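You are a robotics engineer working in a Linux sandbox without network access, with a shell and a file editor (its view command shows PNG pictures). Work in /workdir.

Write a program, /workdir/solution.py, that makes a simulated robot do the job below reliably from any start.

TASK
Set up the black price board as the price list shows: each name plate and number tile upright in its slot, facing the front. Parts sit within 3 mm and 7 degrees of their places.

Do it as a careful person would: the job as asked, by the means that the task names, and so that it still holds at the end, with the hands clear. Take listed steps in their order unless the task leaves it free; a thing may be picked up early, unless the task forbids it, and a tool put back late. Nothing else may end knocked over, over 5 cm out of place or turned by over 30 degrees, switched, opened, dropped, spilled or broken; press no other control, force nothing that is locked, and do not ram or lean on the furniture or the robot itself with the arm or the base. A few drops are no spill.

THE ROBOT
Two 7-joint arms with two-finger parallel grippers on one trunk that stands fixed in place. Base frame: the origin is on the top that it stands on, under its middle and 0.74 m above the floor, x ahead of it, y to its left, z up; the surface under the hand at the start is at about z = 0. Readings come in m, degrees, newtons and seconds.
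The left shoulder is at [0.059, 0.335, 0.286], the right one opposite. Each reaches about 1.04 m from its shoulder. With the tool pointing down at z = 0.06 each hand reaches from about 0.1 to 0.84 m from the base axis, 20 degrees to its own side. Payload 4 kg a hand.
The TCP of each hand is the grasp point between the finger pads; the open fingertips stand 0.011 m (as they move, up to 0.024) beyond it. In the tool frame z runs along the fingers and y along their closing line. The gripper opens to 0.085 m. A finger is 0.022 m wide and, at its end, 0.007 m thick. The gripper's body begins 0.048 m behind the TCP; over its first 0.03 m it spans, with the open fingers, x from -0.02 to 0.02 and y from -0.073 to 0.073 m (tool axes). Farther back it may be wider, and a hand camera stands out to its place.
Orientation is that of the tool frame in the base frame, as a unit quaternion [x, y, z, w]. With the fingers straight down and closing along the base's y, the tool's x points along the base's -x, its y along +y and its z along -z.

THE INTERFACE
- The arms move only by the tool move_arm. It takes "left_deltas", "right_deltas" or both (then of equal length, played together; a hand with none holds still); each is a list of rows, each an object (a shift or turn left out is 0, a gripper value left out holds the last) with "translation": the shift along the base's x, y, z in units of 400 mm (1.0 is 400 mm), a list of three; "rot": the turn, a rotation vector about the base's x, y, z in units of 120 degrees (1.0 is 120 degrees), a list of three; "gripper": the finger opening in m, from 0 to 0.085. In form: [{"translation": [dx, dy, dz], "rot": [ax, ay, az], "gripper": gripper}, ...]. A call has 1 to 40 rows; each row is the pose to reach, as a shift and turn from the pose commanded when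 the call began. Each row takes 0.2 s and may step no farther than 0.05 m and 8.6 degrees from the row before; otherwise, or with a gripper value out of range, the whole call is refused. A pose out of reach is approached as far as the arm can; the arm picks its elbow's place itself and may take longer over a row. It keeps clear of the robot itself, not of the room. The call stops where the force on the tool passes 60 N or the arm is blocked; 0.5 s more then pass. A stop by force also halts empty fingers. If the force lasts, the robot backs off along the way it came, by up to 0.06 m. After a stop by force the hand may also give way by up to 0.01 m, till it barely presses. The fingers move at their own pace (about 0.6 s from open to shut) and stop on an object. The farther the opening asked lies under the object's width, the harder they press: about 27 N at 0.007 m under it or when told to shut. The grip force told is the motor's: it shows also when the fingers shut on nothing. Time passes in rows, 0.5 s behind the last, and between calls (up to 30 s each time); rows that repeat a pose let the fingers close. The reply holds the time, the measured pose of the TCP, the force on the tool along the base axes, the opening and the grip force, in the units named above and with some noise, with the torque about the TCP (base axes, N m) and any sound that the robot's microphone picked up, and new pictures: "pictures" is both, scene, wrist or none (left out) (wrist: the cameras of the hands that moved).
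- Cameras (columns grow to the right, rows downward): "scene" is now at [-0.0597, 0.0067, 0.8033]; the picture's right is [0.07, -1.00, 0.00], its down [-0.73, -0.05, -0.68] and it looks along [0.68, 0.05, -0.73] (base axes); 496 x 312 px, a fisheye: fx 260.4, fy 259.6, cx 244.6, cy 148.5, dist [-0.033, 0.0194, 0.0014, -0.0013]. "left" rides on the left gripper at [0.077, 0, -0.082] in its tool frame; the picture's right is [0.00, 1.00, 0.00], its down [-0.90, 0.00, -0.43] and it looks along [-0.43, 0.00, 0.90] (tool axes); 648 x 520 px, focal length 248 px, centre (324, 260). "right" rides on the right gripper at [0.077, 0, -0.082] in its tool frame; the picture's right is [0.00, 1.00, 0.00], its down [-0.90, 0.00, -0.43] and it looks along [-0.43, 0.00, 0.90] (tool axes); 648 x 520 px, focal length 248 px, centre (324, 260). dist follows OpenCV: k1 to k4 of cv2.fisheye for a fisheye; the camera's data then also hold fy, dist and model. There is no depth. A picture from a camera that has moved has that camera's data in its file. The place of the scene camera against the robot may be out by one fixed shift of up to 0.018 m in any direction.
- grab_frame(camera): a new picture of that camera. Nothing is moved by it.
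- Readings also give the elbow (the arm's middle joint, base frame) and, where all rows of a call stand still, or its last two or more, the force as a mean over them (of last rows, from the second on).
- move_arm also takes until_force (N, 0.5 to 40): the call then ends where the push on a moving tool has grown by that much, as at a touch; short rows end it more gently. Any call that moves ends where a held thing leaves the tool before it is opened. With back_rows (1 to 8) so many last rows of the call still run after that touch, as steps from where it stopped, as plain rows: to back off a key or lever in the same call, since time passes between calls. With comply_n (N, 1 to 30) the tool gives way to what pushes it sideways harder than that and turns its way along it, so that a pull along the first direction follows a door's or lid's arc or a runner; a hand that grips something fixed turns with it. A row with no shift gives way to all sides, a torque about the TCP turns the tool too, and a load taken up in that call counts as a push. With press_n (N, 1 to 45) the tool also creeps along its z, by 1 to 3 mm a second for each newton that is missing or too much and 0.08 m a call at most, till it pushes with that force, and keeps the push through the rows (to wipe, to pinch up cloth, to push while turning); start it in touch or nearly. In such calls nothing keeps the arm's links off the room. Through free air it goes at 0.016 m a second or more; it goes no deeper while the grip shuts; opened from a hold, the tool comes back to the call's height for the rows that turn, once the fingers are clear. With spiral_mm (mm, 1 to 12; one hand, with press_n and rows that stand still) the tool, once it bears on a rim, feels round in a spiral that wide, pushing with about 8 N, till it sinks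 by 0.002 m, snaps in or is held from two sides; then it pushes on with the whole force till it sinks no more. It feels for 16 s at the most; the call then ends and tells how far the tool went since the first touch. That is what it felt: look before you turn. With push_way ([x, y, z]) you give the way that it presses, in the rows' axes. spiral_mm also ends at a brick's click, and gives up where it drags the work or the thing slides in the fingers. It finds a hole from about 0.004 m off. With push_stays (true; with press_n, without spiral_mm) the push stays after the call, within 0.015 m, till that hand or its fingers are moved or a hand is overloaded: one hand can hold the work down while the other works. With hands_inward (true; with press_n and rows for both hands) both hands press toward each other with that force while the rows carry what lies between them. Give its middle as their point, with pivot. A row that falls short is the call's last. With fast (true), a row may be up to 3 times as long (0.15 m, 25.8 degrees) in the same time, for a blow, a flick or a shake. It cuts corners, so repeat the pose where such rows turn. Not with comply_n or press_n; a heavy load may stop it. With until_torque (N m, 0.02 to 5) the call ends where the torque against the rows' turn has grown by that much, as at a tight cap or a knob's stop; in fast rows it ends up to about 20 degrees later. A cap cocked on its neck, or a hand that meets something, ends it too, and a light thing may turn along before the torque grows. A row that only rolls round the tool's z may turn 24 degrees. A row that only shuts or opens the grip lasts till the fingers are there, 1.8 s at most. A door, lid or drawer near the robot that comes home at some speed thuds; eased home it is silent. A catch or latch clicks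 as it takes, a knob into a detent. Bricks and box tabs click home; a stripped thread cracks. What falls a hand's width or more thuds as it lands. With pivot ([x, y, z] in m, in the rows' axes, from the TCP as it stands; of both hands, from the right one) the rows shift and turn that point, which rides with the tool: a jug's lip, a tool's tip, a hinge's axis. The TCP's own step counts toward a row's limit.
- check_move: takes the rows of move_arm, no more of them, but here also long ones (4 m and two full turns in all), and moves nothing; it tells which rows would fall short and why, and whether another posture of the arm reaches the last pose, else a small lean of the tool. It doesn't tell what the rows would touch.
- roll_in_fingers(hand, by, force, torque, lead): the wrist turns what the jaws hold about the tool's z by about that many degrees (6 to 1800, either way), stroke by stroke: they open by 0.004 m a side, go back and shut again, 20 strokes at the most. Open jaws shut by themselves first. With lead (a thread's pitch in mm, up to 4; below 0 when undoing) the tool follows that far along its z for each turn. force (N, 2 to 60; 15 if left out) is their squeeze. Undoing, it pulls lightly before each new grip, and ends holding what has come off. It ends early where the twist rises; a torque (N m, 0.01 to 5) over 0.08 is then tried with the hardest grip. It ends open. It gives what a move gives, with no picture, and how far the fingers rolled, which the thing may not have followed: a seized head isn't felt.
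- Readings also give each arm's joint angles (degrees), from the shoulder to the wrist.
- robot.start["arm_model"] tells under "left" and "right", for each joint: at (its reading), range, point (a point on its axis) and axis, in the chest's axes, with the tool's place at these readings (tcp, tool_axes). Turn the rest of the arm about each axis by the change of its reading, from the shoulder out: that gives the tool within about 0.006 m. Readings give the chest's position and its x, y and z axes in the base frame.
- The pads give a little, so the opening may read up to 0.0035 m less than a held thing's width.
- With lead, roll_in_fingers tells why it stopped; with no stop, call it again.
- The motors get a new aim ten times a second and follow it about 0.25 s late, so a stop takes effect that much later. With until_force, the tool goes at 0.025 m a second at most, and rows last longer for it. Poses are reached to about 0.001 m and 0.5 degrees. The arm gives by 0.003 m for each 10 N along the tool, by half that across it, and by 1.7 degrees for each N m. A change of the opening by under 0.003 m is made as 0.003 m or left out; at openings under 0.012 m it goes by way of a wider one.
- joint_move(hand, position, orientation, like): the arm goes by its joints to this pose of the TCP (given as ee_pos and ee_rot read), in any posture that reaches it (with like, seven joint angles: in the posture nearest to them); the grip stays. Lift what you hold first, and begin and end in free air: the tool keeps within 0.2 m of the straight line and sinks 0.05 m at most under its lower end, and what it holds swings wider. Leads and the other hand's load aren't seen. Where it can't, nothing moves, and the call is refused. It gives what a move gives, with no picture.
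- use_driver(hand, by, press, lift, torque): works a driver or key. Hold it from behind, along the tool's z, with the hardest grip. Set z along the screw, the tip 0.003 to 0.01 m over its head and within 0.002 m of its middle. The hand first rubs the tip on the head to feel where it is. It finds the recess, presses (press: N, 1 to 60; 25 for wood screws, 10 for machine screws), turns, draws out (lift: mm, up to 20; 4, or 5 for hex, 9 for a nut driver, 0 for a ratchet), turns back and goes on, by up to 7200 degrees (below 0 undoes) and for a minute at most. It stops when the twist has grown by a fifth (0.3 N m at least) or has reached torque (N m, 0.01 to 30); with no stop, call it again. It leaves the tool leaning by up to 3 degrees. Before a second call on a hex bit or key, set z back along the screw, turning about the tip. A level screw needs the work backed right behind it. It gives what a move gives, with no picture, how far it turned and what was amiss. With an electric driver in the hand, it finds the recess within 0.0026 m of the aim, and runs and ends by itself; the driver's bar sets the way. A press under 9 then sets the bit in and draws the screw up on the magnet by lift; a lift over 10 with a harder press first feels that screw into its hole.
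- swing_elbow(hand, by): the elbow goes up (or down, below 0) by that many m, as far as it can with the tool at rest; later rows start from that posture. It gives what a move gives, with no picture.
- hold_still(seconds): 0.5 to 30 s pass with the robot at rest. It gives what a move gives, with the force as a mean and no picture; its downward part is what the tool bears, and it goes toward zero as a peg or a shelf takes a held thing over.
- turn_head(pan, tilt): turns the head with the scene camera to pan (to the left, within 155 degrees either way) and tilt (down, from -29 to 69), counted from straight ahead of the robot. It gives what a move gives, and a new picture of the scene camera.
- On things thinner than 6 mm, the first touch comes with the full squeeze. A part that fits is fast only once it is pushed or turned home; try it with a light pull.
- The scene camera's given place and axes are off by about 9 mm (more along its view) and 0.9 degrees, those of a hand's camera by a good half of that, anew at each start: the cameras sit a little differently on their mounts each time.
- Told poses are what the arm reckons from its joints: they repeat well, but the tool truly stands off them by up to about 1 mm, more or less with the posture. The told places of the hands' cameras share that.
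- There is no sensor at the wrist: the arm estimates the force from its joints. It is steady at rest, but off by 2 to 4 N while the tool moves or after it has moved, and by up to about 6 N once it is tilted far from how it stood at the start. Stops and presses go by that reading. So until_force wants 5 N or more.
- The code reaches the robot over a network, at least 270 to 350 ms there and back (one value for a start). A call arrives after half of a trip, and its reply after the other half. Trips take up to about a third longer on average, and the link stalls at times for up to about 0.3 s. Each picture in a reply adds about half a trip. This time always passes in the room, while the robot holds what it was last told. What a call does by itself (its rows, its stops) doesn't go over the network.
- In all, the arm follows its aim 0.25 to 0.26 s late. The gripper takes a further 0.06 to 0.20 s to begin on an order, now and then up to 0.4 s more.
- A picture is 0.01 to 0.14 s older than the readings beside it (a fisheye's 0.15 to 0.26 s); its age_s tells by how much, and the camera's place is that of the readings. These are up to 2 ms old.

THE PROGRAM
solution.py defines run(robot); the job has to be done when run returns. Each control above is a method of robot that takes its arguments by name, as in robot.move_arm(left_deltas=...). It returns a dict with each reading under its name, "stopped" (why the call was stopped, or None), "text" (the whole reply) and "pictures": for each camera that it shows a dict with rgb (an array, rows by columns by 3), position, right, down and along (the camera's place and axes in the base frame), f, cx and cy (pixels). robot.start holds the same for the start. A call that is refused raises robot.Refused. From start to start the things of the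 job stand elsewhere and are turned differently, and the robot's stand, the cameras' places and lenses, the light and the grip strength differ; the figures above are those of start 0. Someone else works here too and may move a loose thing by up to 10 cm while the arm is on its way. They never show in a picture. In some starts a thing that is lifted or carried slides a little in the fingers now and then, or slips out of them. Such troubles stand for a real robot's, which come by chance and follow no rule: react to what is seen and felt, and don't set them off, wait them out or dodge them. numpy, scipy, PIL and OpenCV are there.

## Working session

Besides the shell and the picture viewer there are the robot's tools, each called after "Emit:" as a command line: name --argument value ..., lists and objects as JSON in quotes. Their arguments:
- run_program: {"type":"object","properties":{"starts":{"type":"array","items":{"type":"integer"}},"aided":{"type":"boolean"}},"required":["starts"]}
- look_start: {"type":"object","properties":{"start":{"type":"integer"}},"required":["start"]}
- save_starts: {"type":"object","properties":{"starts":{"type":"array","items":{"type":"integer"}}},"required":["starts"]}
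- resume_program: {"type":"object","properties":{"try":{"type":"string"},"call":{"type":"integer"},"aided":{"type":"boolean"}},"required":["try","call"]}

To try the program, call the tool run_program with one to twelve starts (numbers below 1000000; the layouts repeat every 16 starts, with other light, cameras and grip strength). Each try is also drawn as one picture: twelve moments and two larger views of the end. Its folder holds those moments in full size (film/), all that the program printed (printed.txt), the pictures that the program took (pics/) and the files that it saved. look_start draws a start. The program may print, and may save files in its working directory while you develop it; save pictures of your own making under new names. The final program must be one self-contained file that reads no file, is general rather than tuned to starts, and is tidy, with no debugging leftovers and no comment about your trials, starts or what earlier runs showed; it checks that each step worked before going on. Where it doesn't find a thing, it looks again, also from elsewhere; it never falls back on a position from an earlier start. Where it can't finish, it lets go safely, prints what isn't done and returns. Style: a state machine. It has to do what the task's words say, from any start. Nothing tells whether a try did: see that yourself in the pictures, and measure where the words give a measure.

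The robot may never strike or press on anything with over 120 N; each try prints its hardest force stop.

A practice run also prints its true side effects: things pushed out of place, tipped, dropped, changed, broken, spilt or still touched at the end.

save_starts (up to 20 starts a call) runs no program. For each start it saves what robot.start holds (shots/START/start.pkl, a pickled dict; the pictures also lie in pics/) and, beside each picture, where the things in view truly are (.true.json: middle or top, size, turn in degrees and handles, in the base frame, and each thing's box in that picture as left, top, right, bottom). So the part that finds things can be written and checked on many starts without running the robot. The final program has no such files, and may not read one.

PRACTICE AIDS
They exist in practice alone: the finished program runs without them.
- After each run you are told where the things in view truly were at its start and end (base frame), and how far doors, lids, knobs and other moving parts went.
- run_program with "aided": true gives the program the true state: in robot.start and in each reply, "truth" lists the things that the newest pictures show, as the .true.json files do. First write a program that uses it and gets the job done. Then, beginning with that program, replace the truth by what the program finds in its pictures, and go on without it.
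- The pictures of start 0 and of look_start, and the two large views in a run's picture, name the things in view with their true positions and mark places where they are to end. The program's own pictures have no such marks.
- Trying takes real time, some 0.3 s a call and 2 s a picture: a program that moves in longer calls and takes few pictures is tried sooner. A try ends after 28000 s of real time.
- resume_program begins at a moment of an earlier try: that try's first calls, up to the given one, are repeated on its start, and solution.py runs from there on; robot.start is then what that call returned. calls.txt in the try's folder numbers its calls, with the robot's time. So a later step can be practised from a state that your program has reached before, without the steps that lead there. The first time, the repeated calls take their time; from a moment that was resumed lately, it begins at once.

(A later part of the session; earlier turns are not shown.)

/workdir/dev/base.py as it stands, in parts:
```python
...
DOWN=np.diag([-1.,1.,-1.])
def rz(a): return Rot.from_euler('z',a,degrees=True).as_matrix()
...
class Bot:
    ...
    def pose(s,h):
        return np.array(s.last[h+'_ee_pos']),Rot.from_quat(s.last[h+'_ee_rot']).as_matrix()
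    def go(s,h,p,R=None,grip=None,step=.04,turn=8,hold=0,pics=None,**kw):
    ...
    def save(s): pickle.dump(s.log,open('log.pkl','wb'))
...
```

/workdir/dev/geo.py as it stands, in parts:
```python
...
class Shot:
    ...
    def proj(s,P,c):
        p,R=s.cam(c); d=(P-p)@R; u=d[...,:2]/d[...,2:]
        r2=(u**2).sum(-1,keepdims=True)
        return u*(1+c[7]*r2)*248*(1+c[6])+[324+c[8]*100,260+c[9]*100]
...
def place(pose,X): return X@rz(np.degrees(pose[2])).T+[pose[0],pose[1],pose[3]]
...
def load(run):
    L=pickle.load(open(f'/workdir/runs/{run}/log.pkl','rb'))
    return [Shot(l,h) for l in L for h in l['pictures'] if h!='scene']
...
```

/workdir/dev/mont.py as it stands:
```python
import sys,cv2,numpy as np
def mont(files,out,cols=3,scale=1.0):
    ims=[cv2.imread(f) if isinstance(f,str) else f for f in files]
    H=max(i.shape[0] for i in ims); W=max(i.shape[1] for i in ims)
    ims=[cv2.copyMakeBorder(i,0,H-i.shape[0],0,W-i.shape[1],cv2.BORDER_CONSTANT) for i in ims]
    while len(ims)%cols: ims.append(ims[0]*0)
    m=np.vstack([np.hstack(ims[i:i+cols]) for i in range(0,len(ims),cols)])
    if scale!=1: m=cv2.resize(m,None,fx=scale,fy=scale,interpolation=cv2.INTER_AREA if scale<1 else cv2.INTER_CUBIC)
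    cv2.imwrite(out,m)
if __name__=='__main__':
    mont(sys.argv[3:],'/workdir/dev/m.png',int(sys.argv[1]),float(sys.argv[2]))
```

View /workdir/dev/m.png

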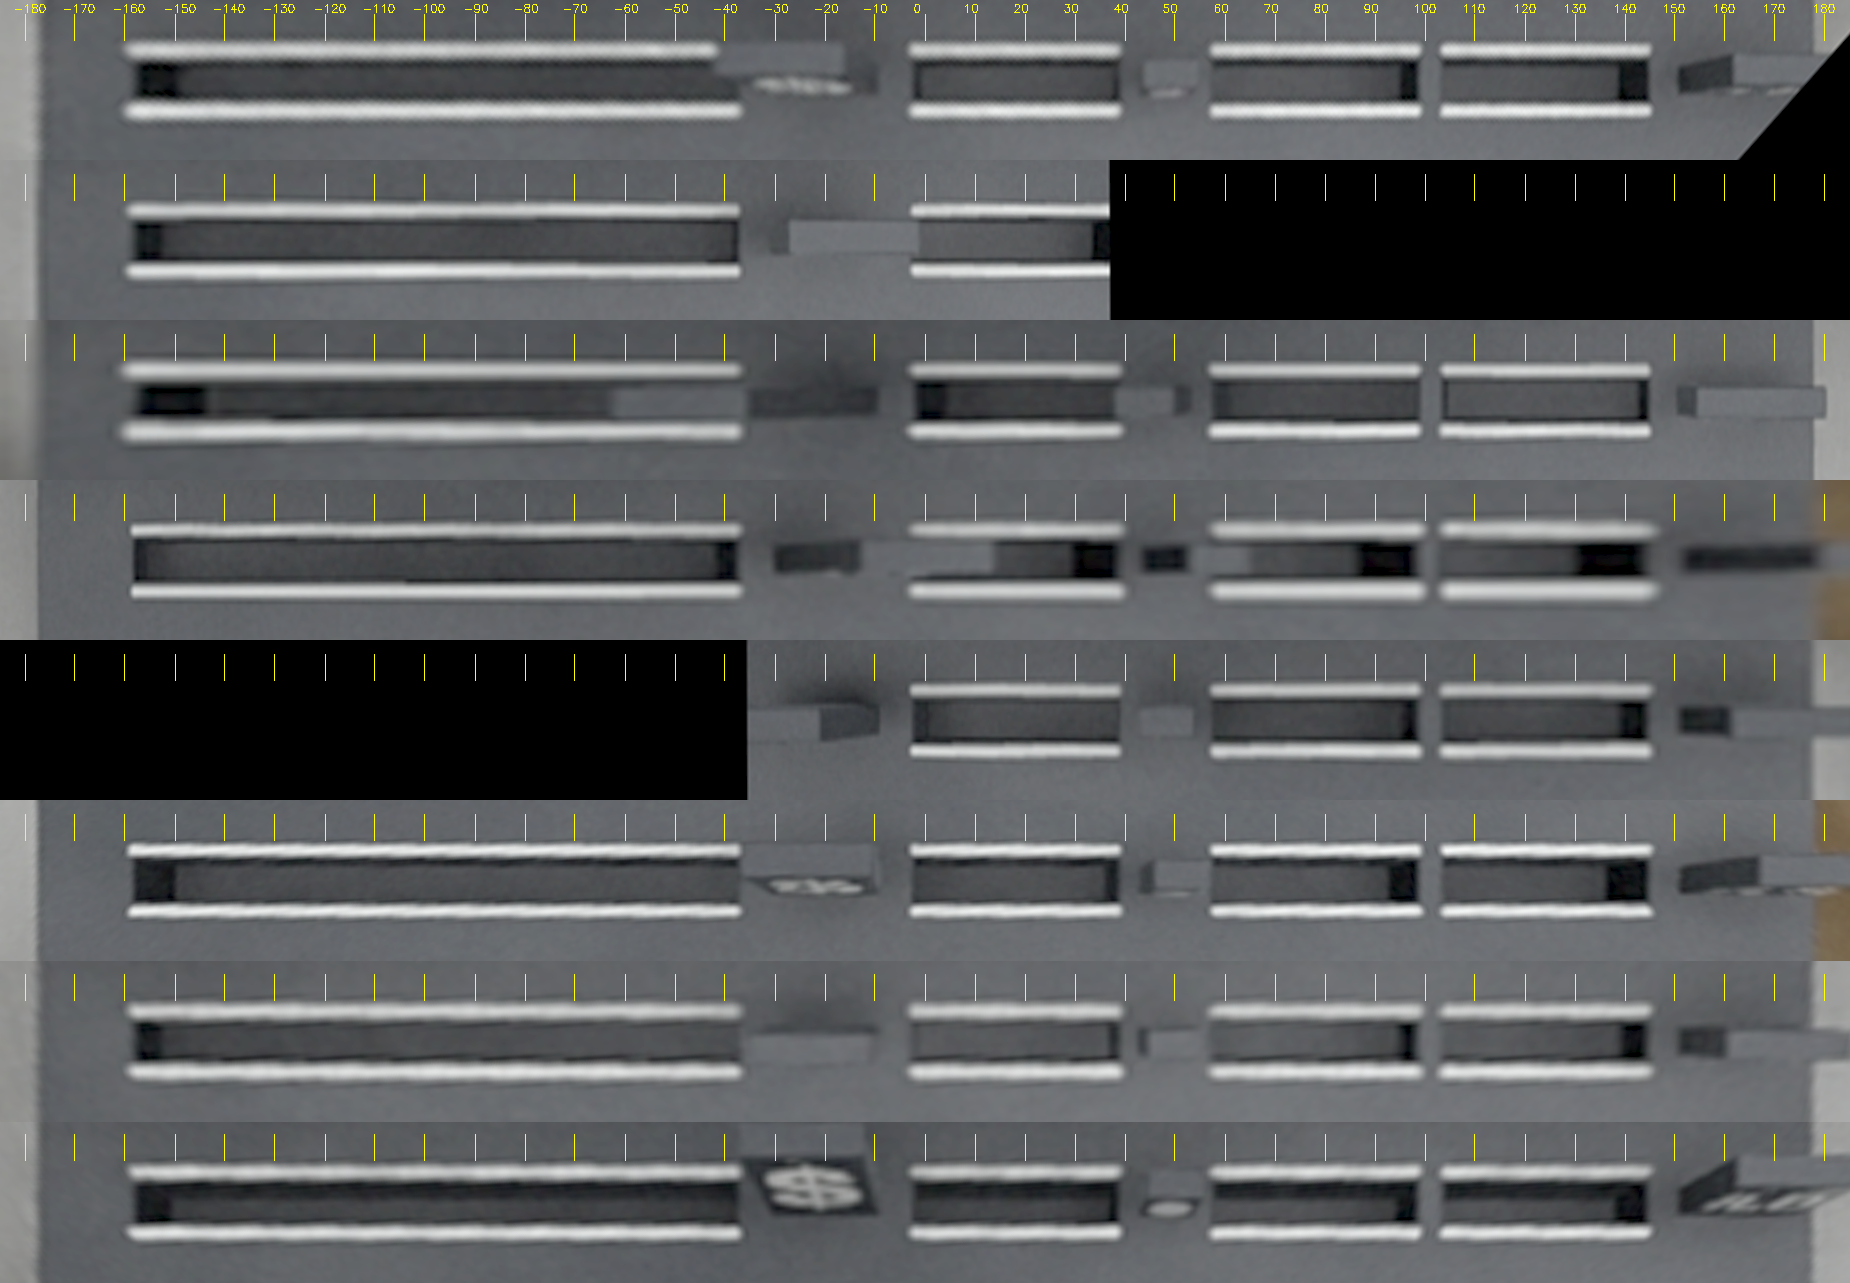

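```bash
cd /workdir
cat > solution.py <<'E'
import sys,os,json
sys.path.insert(0,'/workdir/dev')
from base import *
def run(robot):
    b=Bot(robot)
    T={}
    def note():
        for t in b.last['truth']: T[t['name']]=t
    b.go('right',[.38,-.33,.42],rz(-10)@DOWN,grip=.024,hold=2,pics='wrist'); note()
    b.go('left',[.38,.33,.42],rz(10)@DOWN,grip=.024,hold=2,pics='wrist'); note()
    for h,name,side in(('left','number nine tile',180),('right','gouda name plate',0)):
        t=T[name]; R=rz(t['yaw']+side)@DOWN; p=np.array(t['centre'])+[0,0,.032]
        b.go(h,p+[0,0,.15],R); b.go(h,p+[0,0,.04],R,hold=2,pics='wrist')
        b.go(h,p,R,step=.01,hold=1,pics='wrist')
        b.go(h,p,R,grip=0,hold=3,pics='wrist')
        b.go(h,p+[0,0,.08],R,step=.015,hold=2,pics='wrist')
        B=T['price board']; q=np.array(B['centre'][:2]+[0])+rz(B['yaw'])@[.078 if h=='left' else -.098,0,.054+.062]
        R2=rz(B['yaw']+side)@DOWN
        b.go(h,q+[0,0,.1],R2); b.go(h,q+[0,0,.02],R2,hold=2,pics='wrist'); b.go(h,q+[0,0,.004],R2,hold=2,pics='wrist')
        b.go(h,q+[0,0,-.018],R2,step=.004,until_force=6,pics='wrist'); print(b.last['text'][:300])
        b.go(h,b.pose(h)[0],R2,grip=.024,hold=3); b.go(h,q+[0,0,.05],R2,hold=2,pics='wrist')
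        b.go(h,[.38,.33 if h=='left' else -.33,.35],R2)
    b.save()
E
```

```text
(no output)
```

Emit:
run_program --starts '[4,5,10]' --aided true

```text
start 4: the program ran to its end; ended at 59 s after 26 calls; force stops 0; side effects: none; picture: runs/005_start4/film.png
truly, at the start (base frame, m): price board middle [0.319, 0.131, 0.062], turned -85.0 degrees; number zero tile middle [0.268, 0.602, 0.04], turned -126.0 degrees; number three tile middle [0.315, 0.568, 0.07], turned -126.0 degrees; number four tile middle [0.283, 0.524, 0.07], turned -126.0 degrees; number five tile middle [0.252, 0.481, 0.07], turned -126.0 degrees; number five tile middle [0.22, 0.437, 0.07], turned -126.0 degrees; number seven tile middle [0.33, 0.49, 0.1], turned -126.0 degrees; number eight tile middle [0.299, 0.447, 0.1], turned -126.0 degrees; number nine tile middle [0.267, 0.403, 0.1], turned -126.0 degrees; feta name plate middle [0.248, -0.164, 0.092], turned -90.0 degrees; gouda name plate middle [0.3, -0.164, 0.118], turned -90.0 degrees; brie name plate middle [0.144, -0.164, 0.04], turned -90.0 degrees; number six tile middle [0.362, 0.534, 0.1], turned -126.0 degrees; price list middle [0.589, 0.115, 0.133], turned -92.0 degrees; plate rack middle [0.222, -0.164, 0.051], turned -90.0 degrees; swiss name plate middle [0.196, -0.164, 0.066], turned -90.0 degrees
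truly, at the end (base frame, m): price board middle [0.319, 0.131, 0.062], turned -85.0 degrees; number five tile middle [0.22, 0.437, 0.07], turned -126.0 degrees; number nine tile middle [0.295, 0.233, 0.084], turned -106.0 degrees; feta name plate middle [0.248, -0.164, 0.092], turned -90.0 degrees; gouda name plate middle [0.308, 0.135, 0.084], turned -86.0 degrees; brie name plate middle [0.144, -0.164, 0.04], turned -90.0 degrees; number rack middle [0.267, 0.502, 0.042], turned -126.0 degrees; number one tile middle [0.236, 0.558, 0.04], turned -126.0 degrees; plate rack middle [0.222, -0.164, 0.051], turned -90.0 degrees; swiss name plate middle [0.196, -0.164, 0.066], turned -90.0 degrees; calculator middle [0.608, -0.33, 0.01], turned -102.0 degrees
, 134.4, 137.8, -53.9, 117.6, -175.3] t 27.8
left [0.38 0.33 0.35] err [-31.1 180.1 -49.7] [ -0.08  -0.08 -17.5 ] F [1.9, 0.2, -0.8] w 0.0238 0.0 [23.1, 53.9, 121.3, 103.5, -45.9, 105.9, -160.4] t 30.8
right [ 0.3   -0.164  0.3  ] err [-0.7  0.5 -0.8] [-0.    0.16  0.16] F [1.3, 2.3, 0.3] w 0.0242 0.1 [29.1, -0.8, -5.4, 108.9, -0.1, 71.9, 55.9] t 33.9
right [ 0.3   -0.164  0.19 ] err [-0.8 -0.1 -0.3] [0.08 0.08 0.32] F [1.6, 0.7, 0.7] w 0.0242 0.0 [28.9, 7.3, -6.0, 123.2, 0.8, 49.5, 54.9] t 35.8
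right [ 0.3   -0.164  0.15 ] err [-0.8 -0.7 -0.5] [0.08 0.08 0.32] F [1.1, 2.3, 1.2] w 0.0242 0.1 [29.0, 12.1, -6.1, 127.4, 1.7, 40.7, 54.0] t 38.0
right [ 0.3   -0.164  0.15 ] err [-0.7 -0.7 -0.3] [0.08 0.08 0.32] F [1.0, 2.3, 2.0] w 0.0082 37.3 [29.0, 12.0, -6.1, 127.4, 1.7, 40.7, 54.0] t 40.1
right [ 0.3   -0.164  0.23 ] err [-0.2 -0.1 -0.6] [0.08 0.08 0.32] F [-0.3, 1.0, 0.0] w 0.0082 36.6 [28.0, 3.6, -6.6, 118.4, 0.3, 57.9, 55.5] t 42.7
right [0.3105 0.2286 0.216 ] err [ -2.5 -94.6   2.8] [ 0.07  0.25 -1.27] F [-0.1, 1.4, 0.0] w 0.0082 37.2 [53.5, 34.3, -14.1, 76.5, 8.2, 70.1, 25.7] t 45.4
right [0.3105 0.2286 0.136 ] err [ -2.8 -94.3   2.6] [ 0.07  0.25 -1.27] F [1.1, 0.5, -0.7] w 0.0082 36.9 [51.3, 39.8, -17.7, 83.6, 12.9, 58.6, 21.9] t 47.5
right [0.3105 0.2286 0.12  ] err [ -2.6 -94.2   2.9] [ 0.07  0.25 -1.27] F [2.4, -0.1, -0.7] w 0.0082 37.0 [51.4, 41.0, -17.4, 84.6, 13.3, 56.4, 21.5] t 49.2
STOP stopped in row 3 (right hand): the force on the tool changed by as much as was asked; the commanded pose now lies on the row's line, as far along as the tool got
right [0.3105 0.2286 0.098 ] err [ -2.6 -94.1  20.5] [ 0.07  0.25 -1.27] F [0.6, 1.5, 1.2] w 0.0082 36.5 [51.5, 41.4, -17.4, 84.8, 13.5, 55.9, 21.4] t 50.9
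time_s: 50.9
left_ee_pos: [0.3489, 0.5094, 0.3001]
left_ee_rot: [-0.626, 0.78, -0.001, 0.001]
left_contact_force: [2.6, 0.4, -0.2]
left_torque: [-0.18, 0.46, -0.15]
left_width: 0.0238
left_gripper_force: 0.0
left_joint angles: [23.3, 54.0, 121.4, 103.6, -46.0, 105.8, -160.4]
left_elbow: [0.3811, 0.2
right [0.3079 0.1345 0.1185] err [-0.1  0.1  0.1] [ 0.18 -0.32  0.11] F [0.2, 1.2, 1.0] w 0.0242 0.1 [51.6, 41.2, -17.5, 85.2, 14.1, 55.5, 22.1] t 52.8
right [0.3105 0.2286 0.166 ] err [ -2.3 -70.4 -35.6] [ 0.09 -0.24  0.11] F [0.6, 0.4, 1.4] w 0.0242 0.1 [53.3, 42.8, -17.5, 79.3, 13.9, 59.8, 21.7] t 53.8
right [ 0.38 -0.33  0.35] err [ -2.  -68.9 -35.9] [ 0.01 -0.16  0.27] F [1.5, 0.9, 1.0] w 0.0242 0.2 [-12.3, 2.8, 0.2, 102.4, 0.0, 74.6, 107.8] t 58.6

start 5: the program ran to its end; ended at 62 s after 26 calls; force stops 0; side effects: none; picture: runs/005_start5/film.png
truly, at the start (base frame, m): price board middle [0.263, 0.122, 0.062], turned -91.0 degrees; number zero tile middle [0.354, 0.562, 0.04], turned -92.0 degrees; number two tile middle [0.349, 0.4, 0.04], turned -92.0 degrees; number three tile middle [0.412, 0.56, 0.07], turned -92.0 degrees; number four tile middle [0.41, 0.506, 0.07], turned -92.0 degrees; number five tile middle [0.409, 0.452, 0.07], turned -92.0 degrees; number five tile middle [0.407, 0.398, 0.07], turned -92.0 degrees; number seven tile middle [0.468, 0.504, 0.1], turned -92.0 degrees; number eight tile middle [0.467, 0.45, 0.1], turned -92.0 degrees; number nine tile middle [0.465, 0.397, 0.1], turned -92.0 degrees; feta name plate middle [0.236, -0.153, 0.092], turned -87.0 degrees; gouda name plate middle [0.288, -0.151, 0.118], turned -87.0 degrees; brie name plate middle [0.132, -0.159, 0.04], turned -87.0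 degrees; number six tile middle [0.47, 0.558, 0.1], turned -92.0 degrees; price list middle [0.502, 0.053, 0.133], turned -82.0 degrees; number one tile middle [0.352, 0.508, 0.04], turned -92.0 degrees
truly, at the end (base frame, m): price board middle [0.263, 0.122, 0.062], turned -91.0 degrees; number two tile middle [0.353, 0.4, 0.04], turned -92.0 degrees; number five tile middle [0.409, 0.452, 0.07], turned -92.0 degrees; number five tile middle [0.407, 0.398, 0.07], turned -92.0 degrees; number seven tile middle [0.464, 0.51, 0.104], turned -95.0 degrees; number eight tile middle [0.472, 0.465, 0.105], turned -79.0 degrees; number nine tile middle [0.461, 0.4, 0.105], turned -97.0 degrees; feta name plate middle [0.236, -0.153, 0.092], turned -87.0 degrees; gouda name plate middle [0.267, 0.189, 0.101], turned -88.0 degrees; brie name plate middle [0.132, -0.159, 0.04], turned -87.0 degrees; number rack middle [0.41, 0.479, 0.042], turned -92.0 degrees; number one tile middle [0.355, 0.454, 0.04], turned -92.0 degrees; plate rack middle [0.21, -0.155, 0.051], turned -87.0 degrees; swiss name plate middle [0.184, -0.156, 0.066], turned -87.0 degrees; calculator middle [0.608, -0.33, 0.01], turned -102.0 degrees
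 126.9, 118.9, -56.7, 112.4, -175.6] t 32.2
left [0.38 0.33 0.35] err [103.5 196.4   5.8] [  0.08  -0.08 -20.44] F [0.4, -0.5, -0.3] w 0.0239 0.0 [14.4, 54.6, 112.0, 72.8, -58.7, 117.5, -175.2] t 35.1
right [ 0.288 -0.151  0.3  ] err [-0.3 -0.5  0. ] [-0.09  0.24 -0.25] F [-0.4, 0.1, 1.7] w 0.0239 0.0 [30.2, -0.9, -7.5, 108.9, -0.2, 72.3, 55.1] t 38.2
right [ 0.288 -0.151  0.19 ] err [-0.2 -0.7  0. ] [-0.09  0.24 -0.25] F [-0.2, 1.4, 0.3] w 0.0239 0.1 [30.3, 7.3, -8.2, 123.2, 1.3, 49.8, 53.6] t 40.0
right [ 0.288 -0.151  0.15 ] err [-0.8 -0.3  0.3] [-0.09  0.24 -0.25] F [-0.1, 0.5, 1.1] w 0.0239 0.1 [33.3, 11.9, -5.4, 127.4, 1.6, 41.0, 53.2] t 42.1
right [ 0.288 -0.151  0.15 ] err [-0.7 -0.2  0.5] [-0.09  0.24 -0.25] F [-0.1, 0.5, 1.6] w 0.008 31.2 [33.2, 11.8, -5.4, 127.4, 1.6, 41.0, 53.2] t 44.3
right [ 0.288 -0.151  0.23 ] err [0.1 0.  0.1] [-0.    0.16 -0.25] F [-0.9, 1.0, -1.0] w 0.008 31.4 [32.2, 3.5, -5.9, 118.5, 0.3, 58.3, 54.6] t 46.9
right [0.2647 0.22   0.216 ] err [  1.9 -38.5   1.1] [0.08 0.24 0.35] F [-1.3, 0.3, -0.1] w 0.008 31.2 [62.0, 37.5, -10.8, 70.7, 6.7, 72.5, 16.7] t 49.9
right [0.2647 0.22   0.136 ] err [  1.9 -31.   13.6] [ 1.05 -0.09  0.35] F [-0.8, 10.2, 15.3] w 0.008 30.1 [62.1, 41.4, -10.7, 76.6, 7.6, 61.7, 15.7] t 51.7
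right [0.2647 0.22   0.12  ] err [  0.9 -28.5  14.5] [1.54 0.07 0.68] F [-1.5, 12.7, 15.5] w 0.008 31.0 [62.1, 42.4, -10.8, 77.7, 7.8, 59.2, 15.8] t 53.2
STOP stopped in row 4 (right hand): the force on the tool changed by as much as was asked; the commanded pose now lies on the row's line, as far along as the tool got
right [0.2647 0.22   0.098 ] err [  0.6 -26.9  29.6] [ 1.78 -0.02  0.68] F [-1.2, 0.3, 1.7] w 0.008 30.9 [62.1, 42.9, -10.8, 78.2, 7.9, 58.0, 15.6] t 55.0
time_s: 55.0
left_ee_pos: [0.4835, 0.5259, 0.3558]
left_ee_rot: [-0.563, 0.826, -0.001, 0.002]
left_contact_force: [0.2, -0.4, 0.1]
left_torque: [-0.1, -0.02, -0.19]
left_width: 0.0239
left_gripper_force: 0.1
left_joint angles: [14.5, 54.6, 112.1, 73.0, -58.6, 117.4, -175.2]
left_elbow: [0.399, 0.25
right [0.2653 0.1931 0.1276] err [-0.5  0.   0. ] [-0.16  0.   -0.13] F [0.4, 0.2, 0.5] w 0.0239 0.0 [63.1, 44.0, -10.1, 75.8, 8.1, 61.0, 14.4] t 56.7
right [0.2647 0.22   0.166 ] err [  0.1 -26.9 -38.2] [-0.16  0.   -0.13] F [0.4, 0.2, 0.6] w 0.0239 0.1 [63.1, 44.0, -10.1, 75.8, 8.1, 61.0, 14.4] t 57.8
right [ 0.38 -0.33  0.35] err [ -0.1 -27.2 -37.9] [ 0.    0.   -0.13] F [0.3, 0.6, -0.1] w 0.0239 0.0 [2.1, 2.3, 7.4, 103.3, -0.3, 74.4, 94.3] t 61.9

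start 10: the program ran to its end; ended at 60 s after 26 calls; force stops 0; side effects: none; picture: runs/005_start10/film.png
truly, at the start (base frame, m): price board middle [0.3, -0.165, 0.062], turned -94.0 degrees; number zero tile middle [0.138, 0.24, 0.04], turned -83.0 degrees; number two tile middle [0.159, 0.08, 0.04], turned -83.0 degrees; number three tile middle [0.196, 0.248, 0.07], turned -83.0 degrees; number four tile middle [0.203, 0.194, 0.07], turned -83.0 degrees; number five tile middle [0.209, 0.141, 0.07], turned -83.0 degrees; number five tile middle [0.216, 0.087, 0.07], turned -83.0 degrees; number seven tile middle [0.26, 0.201, 0.1], turned -83.0 degrees; number eight tile middle [0.267, 0.148, 0.1], turned -83.0 degrees; number nine tile middle [0.274, 0.094, 0.1], turned -83.0 degrees; feta name plate middle [0.278, -0.444, 0.092], turned -91.0 degrees; gouda name plate middle [0.33, -0.445, 0.118], turned -91.0 degrees; brie name plate middle [0.174, -0.443, 0.04], turned -91.0 degrees; price list middle [0.575, -0.262, 0.133], turned -80.0 degrees; number six tile middle [0.254, 0.255, 0.1], turned -83.0 degrees; plate rack middle [0.252, -0.444, 0.051], turned -91.0 degrees
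truly, at the end (base frame, m): price board middle [0.3, -0.165, 0.062], turned -94.0 degrees; number zero tile middle [0.138, 0.24, 0.04], turned -83.0 degrees; number two tile middle [0.159, 0.08, 0.04], turned -83.0 degrees; number three tile middle [0.196, 0.248, 0.07], turned -83.0 degrees; number four tile middle [0.203, 0.194, 0.07], turned -83.0 degrees; number five tile middle [0.209, 0.141, 0.07], turned -83.0 degrees; number five tile middle [0.216, 0.087, 0.07], turned -83.0 degrees; number seven tile middle [0.26, 0.201, 0.1], turned -83.0 degrees; number eight tile middle [0.267, 0.148, 0.1], turned -83.0 degrees; number nine tile middle [0.295, -0.243, 0.07], turned -94.0 degrees; feta name plate middle [0.278, -0.444, 0.092], turned -91.0 degrees; gouda name plate middle [0.307, -0.067, 0.07], turned -94.0 degrees; brie name plate middle [0.174, -0.443, 0.04], turned -91.0 degrees; number six tile middle [0.254, 0.255, 0.1], turned -83.0 degrees; price list middle [0.575, -0.262, 0.133], turned -80.0 degrees; swiss name plate middle [0.226, -0.444, 0.066], turned -91.0 degrees
 -28.7, 56.8, 23.0, 76.1, 13.4] t 28.4
left [0.38 0.33 0.35] err [-1.4  0.4  0. ] [-0.08 -0.08  0.11] F [0.0, -1.0, 0.1] w 0.0241 0.0 [-16.8, 1.5, -16.8, 97.2, 0.3, 81.3, 93.9] t 32.7
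right [ 0.33  -0.445  0.3  ] err [ 0.  -0.4 -0.4] [ 0.16 -0.   -0.21] F [0.6, 0.1, -0.1] w 0.0241 0.1 [73.2, -22.4, 74.2, 110.3, 22.0, 77.1, 83.5] t 35.7
right [ 0.33  -0.445  0.19 ] err [-1.2  0.3  0. ] [0.   0.   0.03] F [0.5, -0.2, -0.4] w 0.0241 0.2 [89.5, -25.0, 95.5, 124.8, 30.3, 56.6, 77.7] t 37.5
right [ 0.33  -0.445  0.15 ] err [-0.4 -0.5 -0.5] [0.   0.   0.03] F [0.3, 0.3, -1.0] w 0.0241 0.0 [97.6, -28.5, 104.6, 128.8, 37.1, 49.9, 72.0] t 39.6
right [ 0.33  -0.445  0.15 ] err [-0.3 -0.6 -0.3] [0.   0.   0.03] F [0.3, 0.4, -0.8] w 0.008 33.4 [97.6, -28.4, 104.6, 128.8, 37.1, 49.9, 72.0] t 42.0
right [ 0.33  -0.445  0.23 ] err [-0.3 -0.7 -0.7] [0.   0.   0.03] F [0.9, 0.3, -0.9] w 0.008 33.8 [82.3, -23.0, 87.0, 120.0, 25.8, 63.7, 81.5] t 44.5
right [ 0.3068 -0.0672  0.216 ] err [-0.4  0.2 -0.5] [-0.01 -0.16  0.11] F [0.0, -0.8, -2.0] w 0.008 34.0 [97.9, 22.1, 68.4, 111.2, -23.2, 62.2, 66.2] t 47.5
right [ 0.3068 -0.0672  0.136 ] err [-0.3 -0.5 -0.4] [-0.01 -0.16  0.11] F [1.1, 0.2, -1.4] w 0.008 33.8 [89.7, 29.9, 59.9, 118.8, -33.9, 50.3, 75.8] t 49.1
right [ 0.3068 -0.0672  0.12  ] err [-1.  -0.9 -0.7] [-0.09 -0.24  0.11] F [0.3, -1.0, -0.3] w 0.008 33.4 [87.7, 31.5, 57.5, 120.0, -36.2, 47.8, 77.7] t 50.6
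STOP stopped in row 6 (right hand): the force on the tool changed by as much as was asked; the commanded pose now lies on the row's line, as far along as the tool got
right [ 0.3068 -0.0672  0.098 ] err [-0.  -0.6  6. ] [-0.09 -0.24  0.11] F [1.7, -0.2, -0.9] w 0.008 33.9 [85.7, 33.0, 54.9, 120.9, -38.3, 45.5, 79.4] t 52.8
time_s: 52.8
left_ee_pos: [0.3786, 0.3298, 0.3498]
left_ee_rot: [-0.682, 0.731, -0.001, 0.0]
left_contact_force: [-0.3, -0.8, 0.1]
left_torque: [0.13, -0.07, 0.09]
left_width: 0.0241
left_gripper_force: 0.1
left_joint angles: [-16.7, 1.5, -16.9, 97.2, 0.4, 81.3, 93.7]
left_elbow: [0.067, 0.338, 0.70
right [ 0.3068 -0.0678  0.104 ] err [-0.1  0.2  0. ] [0.01 0.16 0.11] F [0.5, -0.4, -0.5] w 0.0241 0.0 [85.2, 33.0, 54.7, 120.6, -38.4, 46.0, 79.6] t 54.5
right [ 0.3068 -0.0672  0.166 ] err [-0.6 -0.4  0.2] [0.01 0.16 0.11] F [-0.2, -0.2, -1.1] w 0.0241 0.0 [92.0, 26.5, 62.4, 116.0, -29.1, 54.9, 71.7] t 56.0
right [ 0.38 -0.33  0.35] err [-0.5  1.   0.1] [0.01 0.32 0.11] F [0.1, 0.2, -0.6] w 0.0241 0.0 [92.3, -6.5, 86.7, 98.8, 6.5, 82.0, 79.6] t 59.5
```

```bash
cd /workdir; for s in 4 10; do grep -E '^(left |STOP)' runs/005_start$s/printed.txt | cut -c1-175| tr -s ' ' | head -11; done; python3 - <<'E'
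import pickle,sys
sys.path.insert(0,'dev')
from mont import mont
L=pickle.load(open('runs/005_start10/log.pkl','rb'))
ims=[p['rgb'][60:460,124:524,::-1] for l in L for h,p in l['pictures'].items()]
print(len(ims))
mont([ims[i] for i in (2,4,5,6,7,9,10,12,13,14,15,17)],'dev/m.png',4,1.2)
E
```

```text
left [0.38 0.33 0.42] err [ 0.3 -0.8 0.7] [ 0.12 -0.1 -0.24] F [-1.0, 1.1, 0.2] w 0.0238 0.1 [87.6, 9.9, 103.7, 86.5, -9.6, 95.7, -174.3] t 6.9
left [0.267 0.403 0.282] err [-0.4 0. -0.3] [-0.31 -0.16 0.1 ] F [0.9, 1.4, 1.0] w 0.0238 0.0 [64.1, 38.1, 132.4, 122.0, -27.4, 86.5, -157.0] t 9.2
left [0.267 0.403 0.172] err [-0.1 -0.3 0.6] [-0.05 -0.15 -0.1 ] F [-0.9, -0.4, -2.3] w 0.0238 0.1 [54.8, 39.0, 114.6, 137.3, -38.5, 66.9, -150.8] t 11.1
left [0.267 0.403 0.132] err [ 0.3 -0.5 -0.2] [-0.1 -0.05 -0.25] F [-1.0, 1.4, -0.1] w 0.0238 0.1 [47.9, 40.2, 104.4, 142.0, -46.3, 59.9, -145.4] t 13.3
left [0.267 0.403 0.132] err [ 0.2 -0.5 -0.3] [-0.1 -0.05 -0.1 ] F [-1.1, 1.2, 0.2] w 0.0082 36.2 [47.9, 40.1, 104.4, 142.0, -46.3, 59.9, -145.4] t 15.6
left [0.267 0.403 0.212] err [-0.2 0. -0.5] [-0.1 -0.05 -0.1 ] F [-0.8, 2.2, 0.3] w 0.0082 37.2 [59.6, 38.4, 122.5, 132.2, -33.2, 73.9, -154.1] t 18.3
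left [0.3258 0.0533 0.216 ] err [-30.5 180.1 -2.8] [ -0.16 -0.17 -20.85] F [0.3, 2.5, 0.0] w 0.0082 36.4 [67.1, 76.1, 141.2, 127.3, -43.4, 117.3, -175.4] t 20.6
left [0.3258 0.0533 0.136 ] err [-29.9 180.2 -2.2] [ -0.15 -0.33 -21.01] F [0.1, 1.1, -0.4] w 0.0082 37.1 [67.4, 84.2, 132.9, 136.3, -52.8, 113.3, -175.0] t 22.2
left [0.3258 0.0533 0.12 ] err [-30.7 179.9 -2.7] [ 1.000e-02 -1.600e-01 -2.101e+01] F [0.8, 1.7, 2.0] w 0.0082 36.3 [67.3, 86.4, 131.2, 137.8, -54.9, 113.3, -174.7] t 23.9
STOP stopped in row 2 (left hand): the force on the tool changed by as much as was asked; the commanded pose now lies on the row's line, as far along as the tool got
left [0.3258 0.0533 0.098 ] err [-30.4 179.8 17.8] [ -0.08 -0.08 -21.01] F [1.3, 1.1, 1.8] w 0.0082 36.9 [67.3, 86.6, 131.0, 137.9, -55.2, 113.3, -174.7] t 25.5
left [0.38 0.33 0.42] err [-0.1 -0.3 0.4] [ 0.02 -0.23 -0.13] F [-0.4, -2.3, -0.5] w 0.0234 0.0 [-20.5, 1.4, -20.9, 84.5, 0.5, 94.1, 169.9] t 4.4
left [0.274 0.094 0.282] err [-0.6 0.4 -0.5] [ 0.24 0.1 -0.03] F [0.5, -1.0, 0.2] w 0.0234 0.1 [15.8, 5.4, -34.5, 106.9, 3.3, 68.9, 31.6] t 7.8
left [0.274 0.094 0.172] err [-1.1 -0.3 -0. ] [ 0.08 0.09 -0.19] F [0.5, -1.1, -0.6] w 0.0234 0.1 [20.2, 15.3, -33.2, 120.1, 11.2, 47.7, 23.2] t 9.6
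left [0.274 0.094 0.132] err [ 0. 0. -0.3] [-0.01 0.16 -0.35] F [0.0, -1.1, 0.7] w 0.0234 0.1 [23.2, 20.3, -30.6, 123.7, 15.9, 39.8, 18.7] t 11.7
left [0.274 0.094 0.132] err [-0.1 0.1 -0.4] [-0.01 0.16 -0.19] F [0.2, -1.2, 0.9] w 0.008 33.5 [23.2, 20.3, -30.6, 123.7, 15.9, 39.8, 18.7] t 13.7
left [0.274 0.094 0.212] err [0.2 0.1 0.3] [-0.01 0.16 -0.19] F [-0.6, -0.7, -0.4] w 0.008 34.5 [17.9, 11.0, -34.4, 115.7, 7.5, 55.5, 27.3] t 16.2
left [ 0.2946 -0.2428 0.216 ] err [-0.3 0. -0.1] [ 0.09 0.24 -0.21] F [0.0, -1.2, -0.8] w 0.008 34.1 [56.4, 50.4, -30.2, 50.4, 22.7, 84.0, 14.9] t 19.1
left [ 0.2946 -0.2428 0.136 ] err [ 0.1 -0.1 0. ] [ 0.17 0.16 -0.13] F [-0.3, -1.6, -0.1] w 0.008 33.4 [55.6, 53.8, -28.9, 58.8, 23.9, 72.8, 13.0] t 20.6
left [ 0.2946 -0.2428 0.12 ] err [0. 0.3 0. ] [ 0.17 0.16 -0.13] F [0.7, 0.1, 0.3] w 0.008 33.7 [55.5, 54.6, -28.5, 60.2, 24.2, 70.6, 12.6] t 22.2
STOP stopped in row 6 (left hand): the force on the tool changed by as much as was asked; the commanded pose now lies on the row's line, as far along as the tool got
left [ 0.2946 -0.2428 0.098 ] err [1.1 0. 3.2] [0. 0. 0.03] F [1.6, -1.1, 0.9] w 0.008 33.6 [55.6, 55.7, -27.9, 61.5, 24.7, 68.1, 12.0] t 24.7
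18
```

View /workdir/dev/m.png

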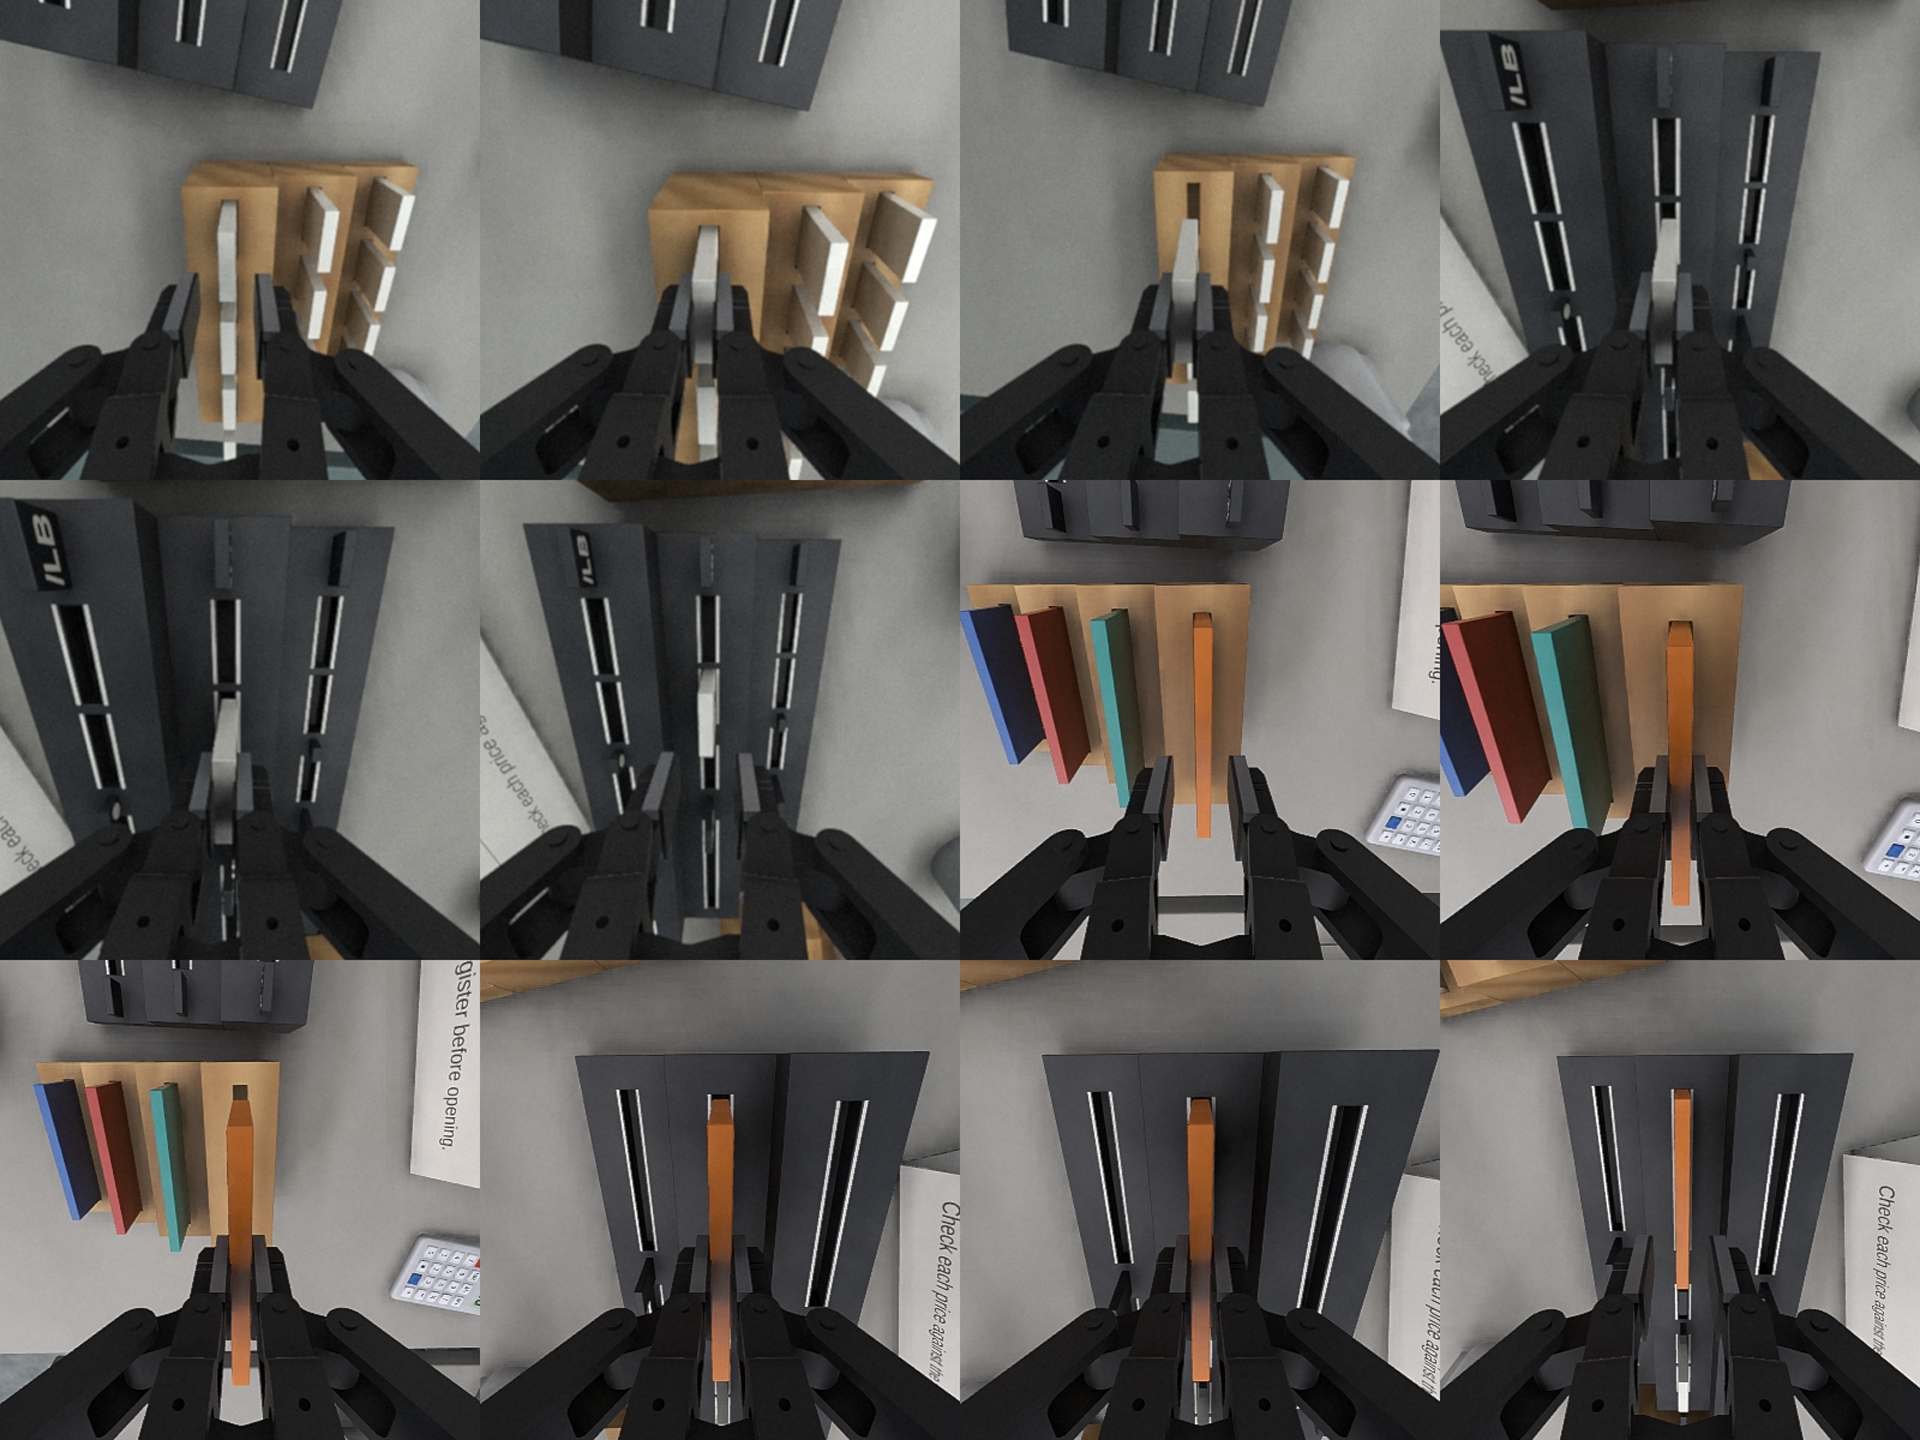

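```bash
cd /workdir
cd dev; cat > lst.py <<'E'
from geo import *
S=load('004_start0'); s=S[-1]; c=np.array([-.0003,.0005,-.0017,-.005,-.002,.001,0,0,-.005,-.005])
# corners of the labels and card, by back-projection on a leaning plane
pose=np.array([.597,-.049,np.radians(-91),0])
ims=[]
for s,c in((S[-1],c),(S[0],np.array([-.0004,.0033,-.0102,-.014,.004,-.005,0,0,-.005,-.005]))):
  for lean in(30,):
    a=np.radians(lean); U,V=np.meshgrid(np.arange(-.23,.23,.0005),np.arange(.33,-.02,-.0005))
    P=np.stack([U,-.0965+V*np.sin(a),V*np.cos(a)],-1)
    uv=s.proj(place(pose,P),c).astype(np.float32); im=cv2.remap(s.rgb[...,::-1],uv[...,0],uv[...,1],cv2.INTER_CUBIC)
    for x in range(-22,23,2): px=int((x*.01+.23)/.0005); cv2.putText(im,str(x),(px-8,12),0,.38,(0,255,255)); cv2.line(im,(px,14),(px,24),(0,255,255))
    for y in range(0,33,2): py=int((.33-y*.01)/.0005); cv2.putText(im,str(y),(2,py+4),0,.38,(0,255,255)); cv2.line(im,(20,py),(32,py),(0,255,255))
    ims.append(im)
mont(ims,'m.png',2)
E
python3 lst.py
```

```text
(no output)
```

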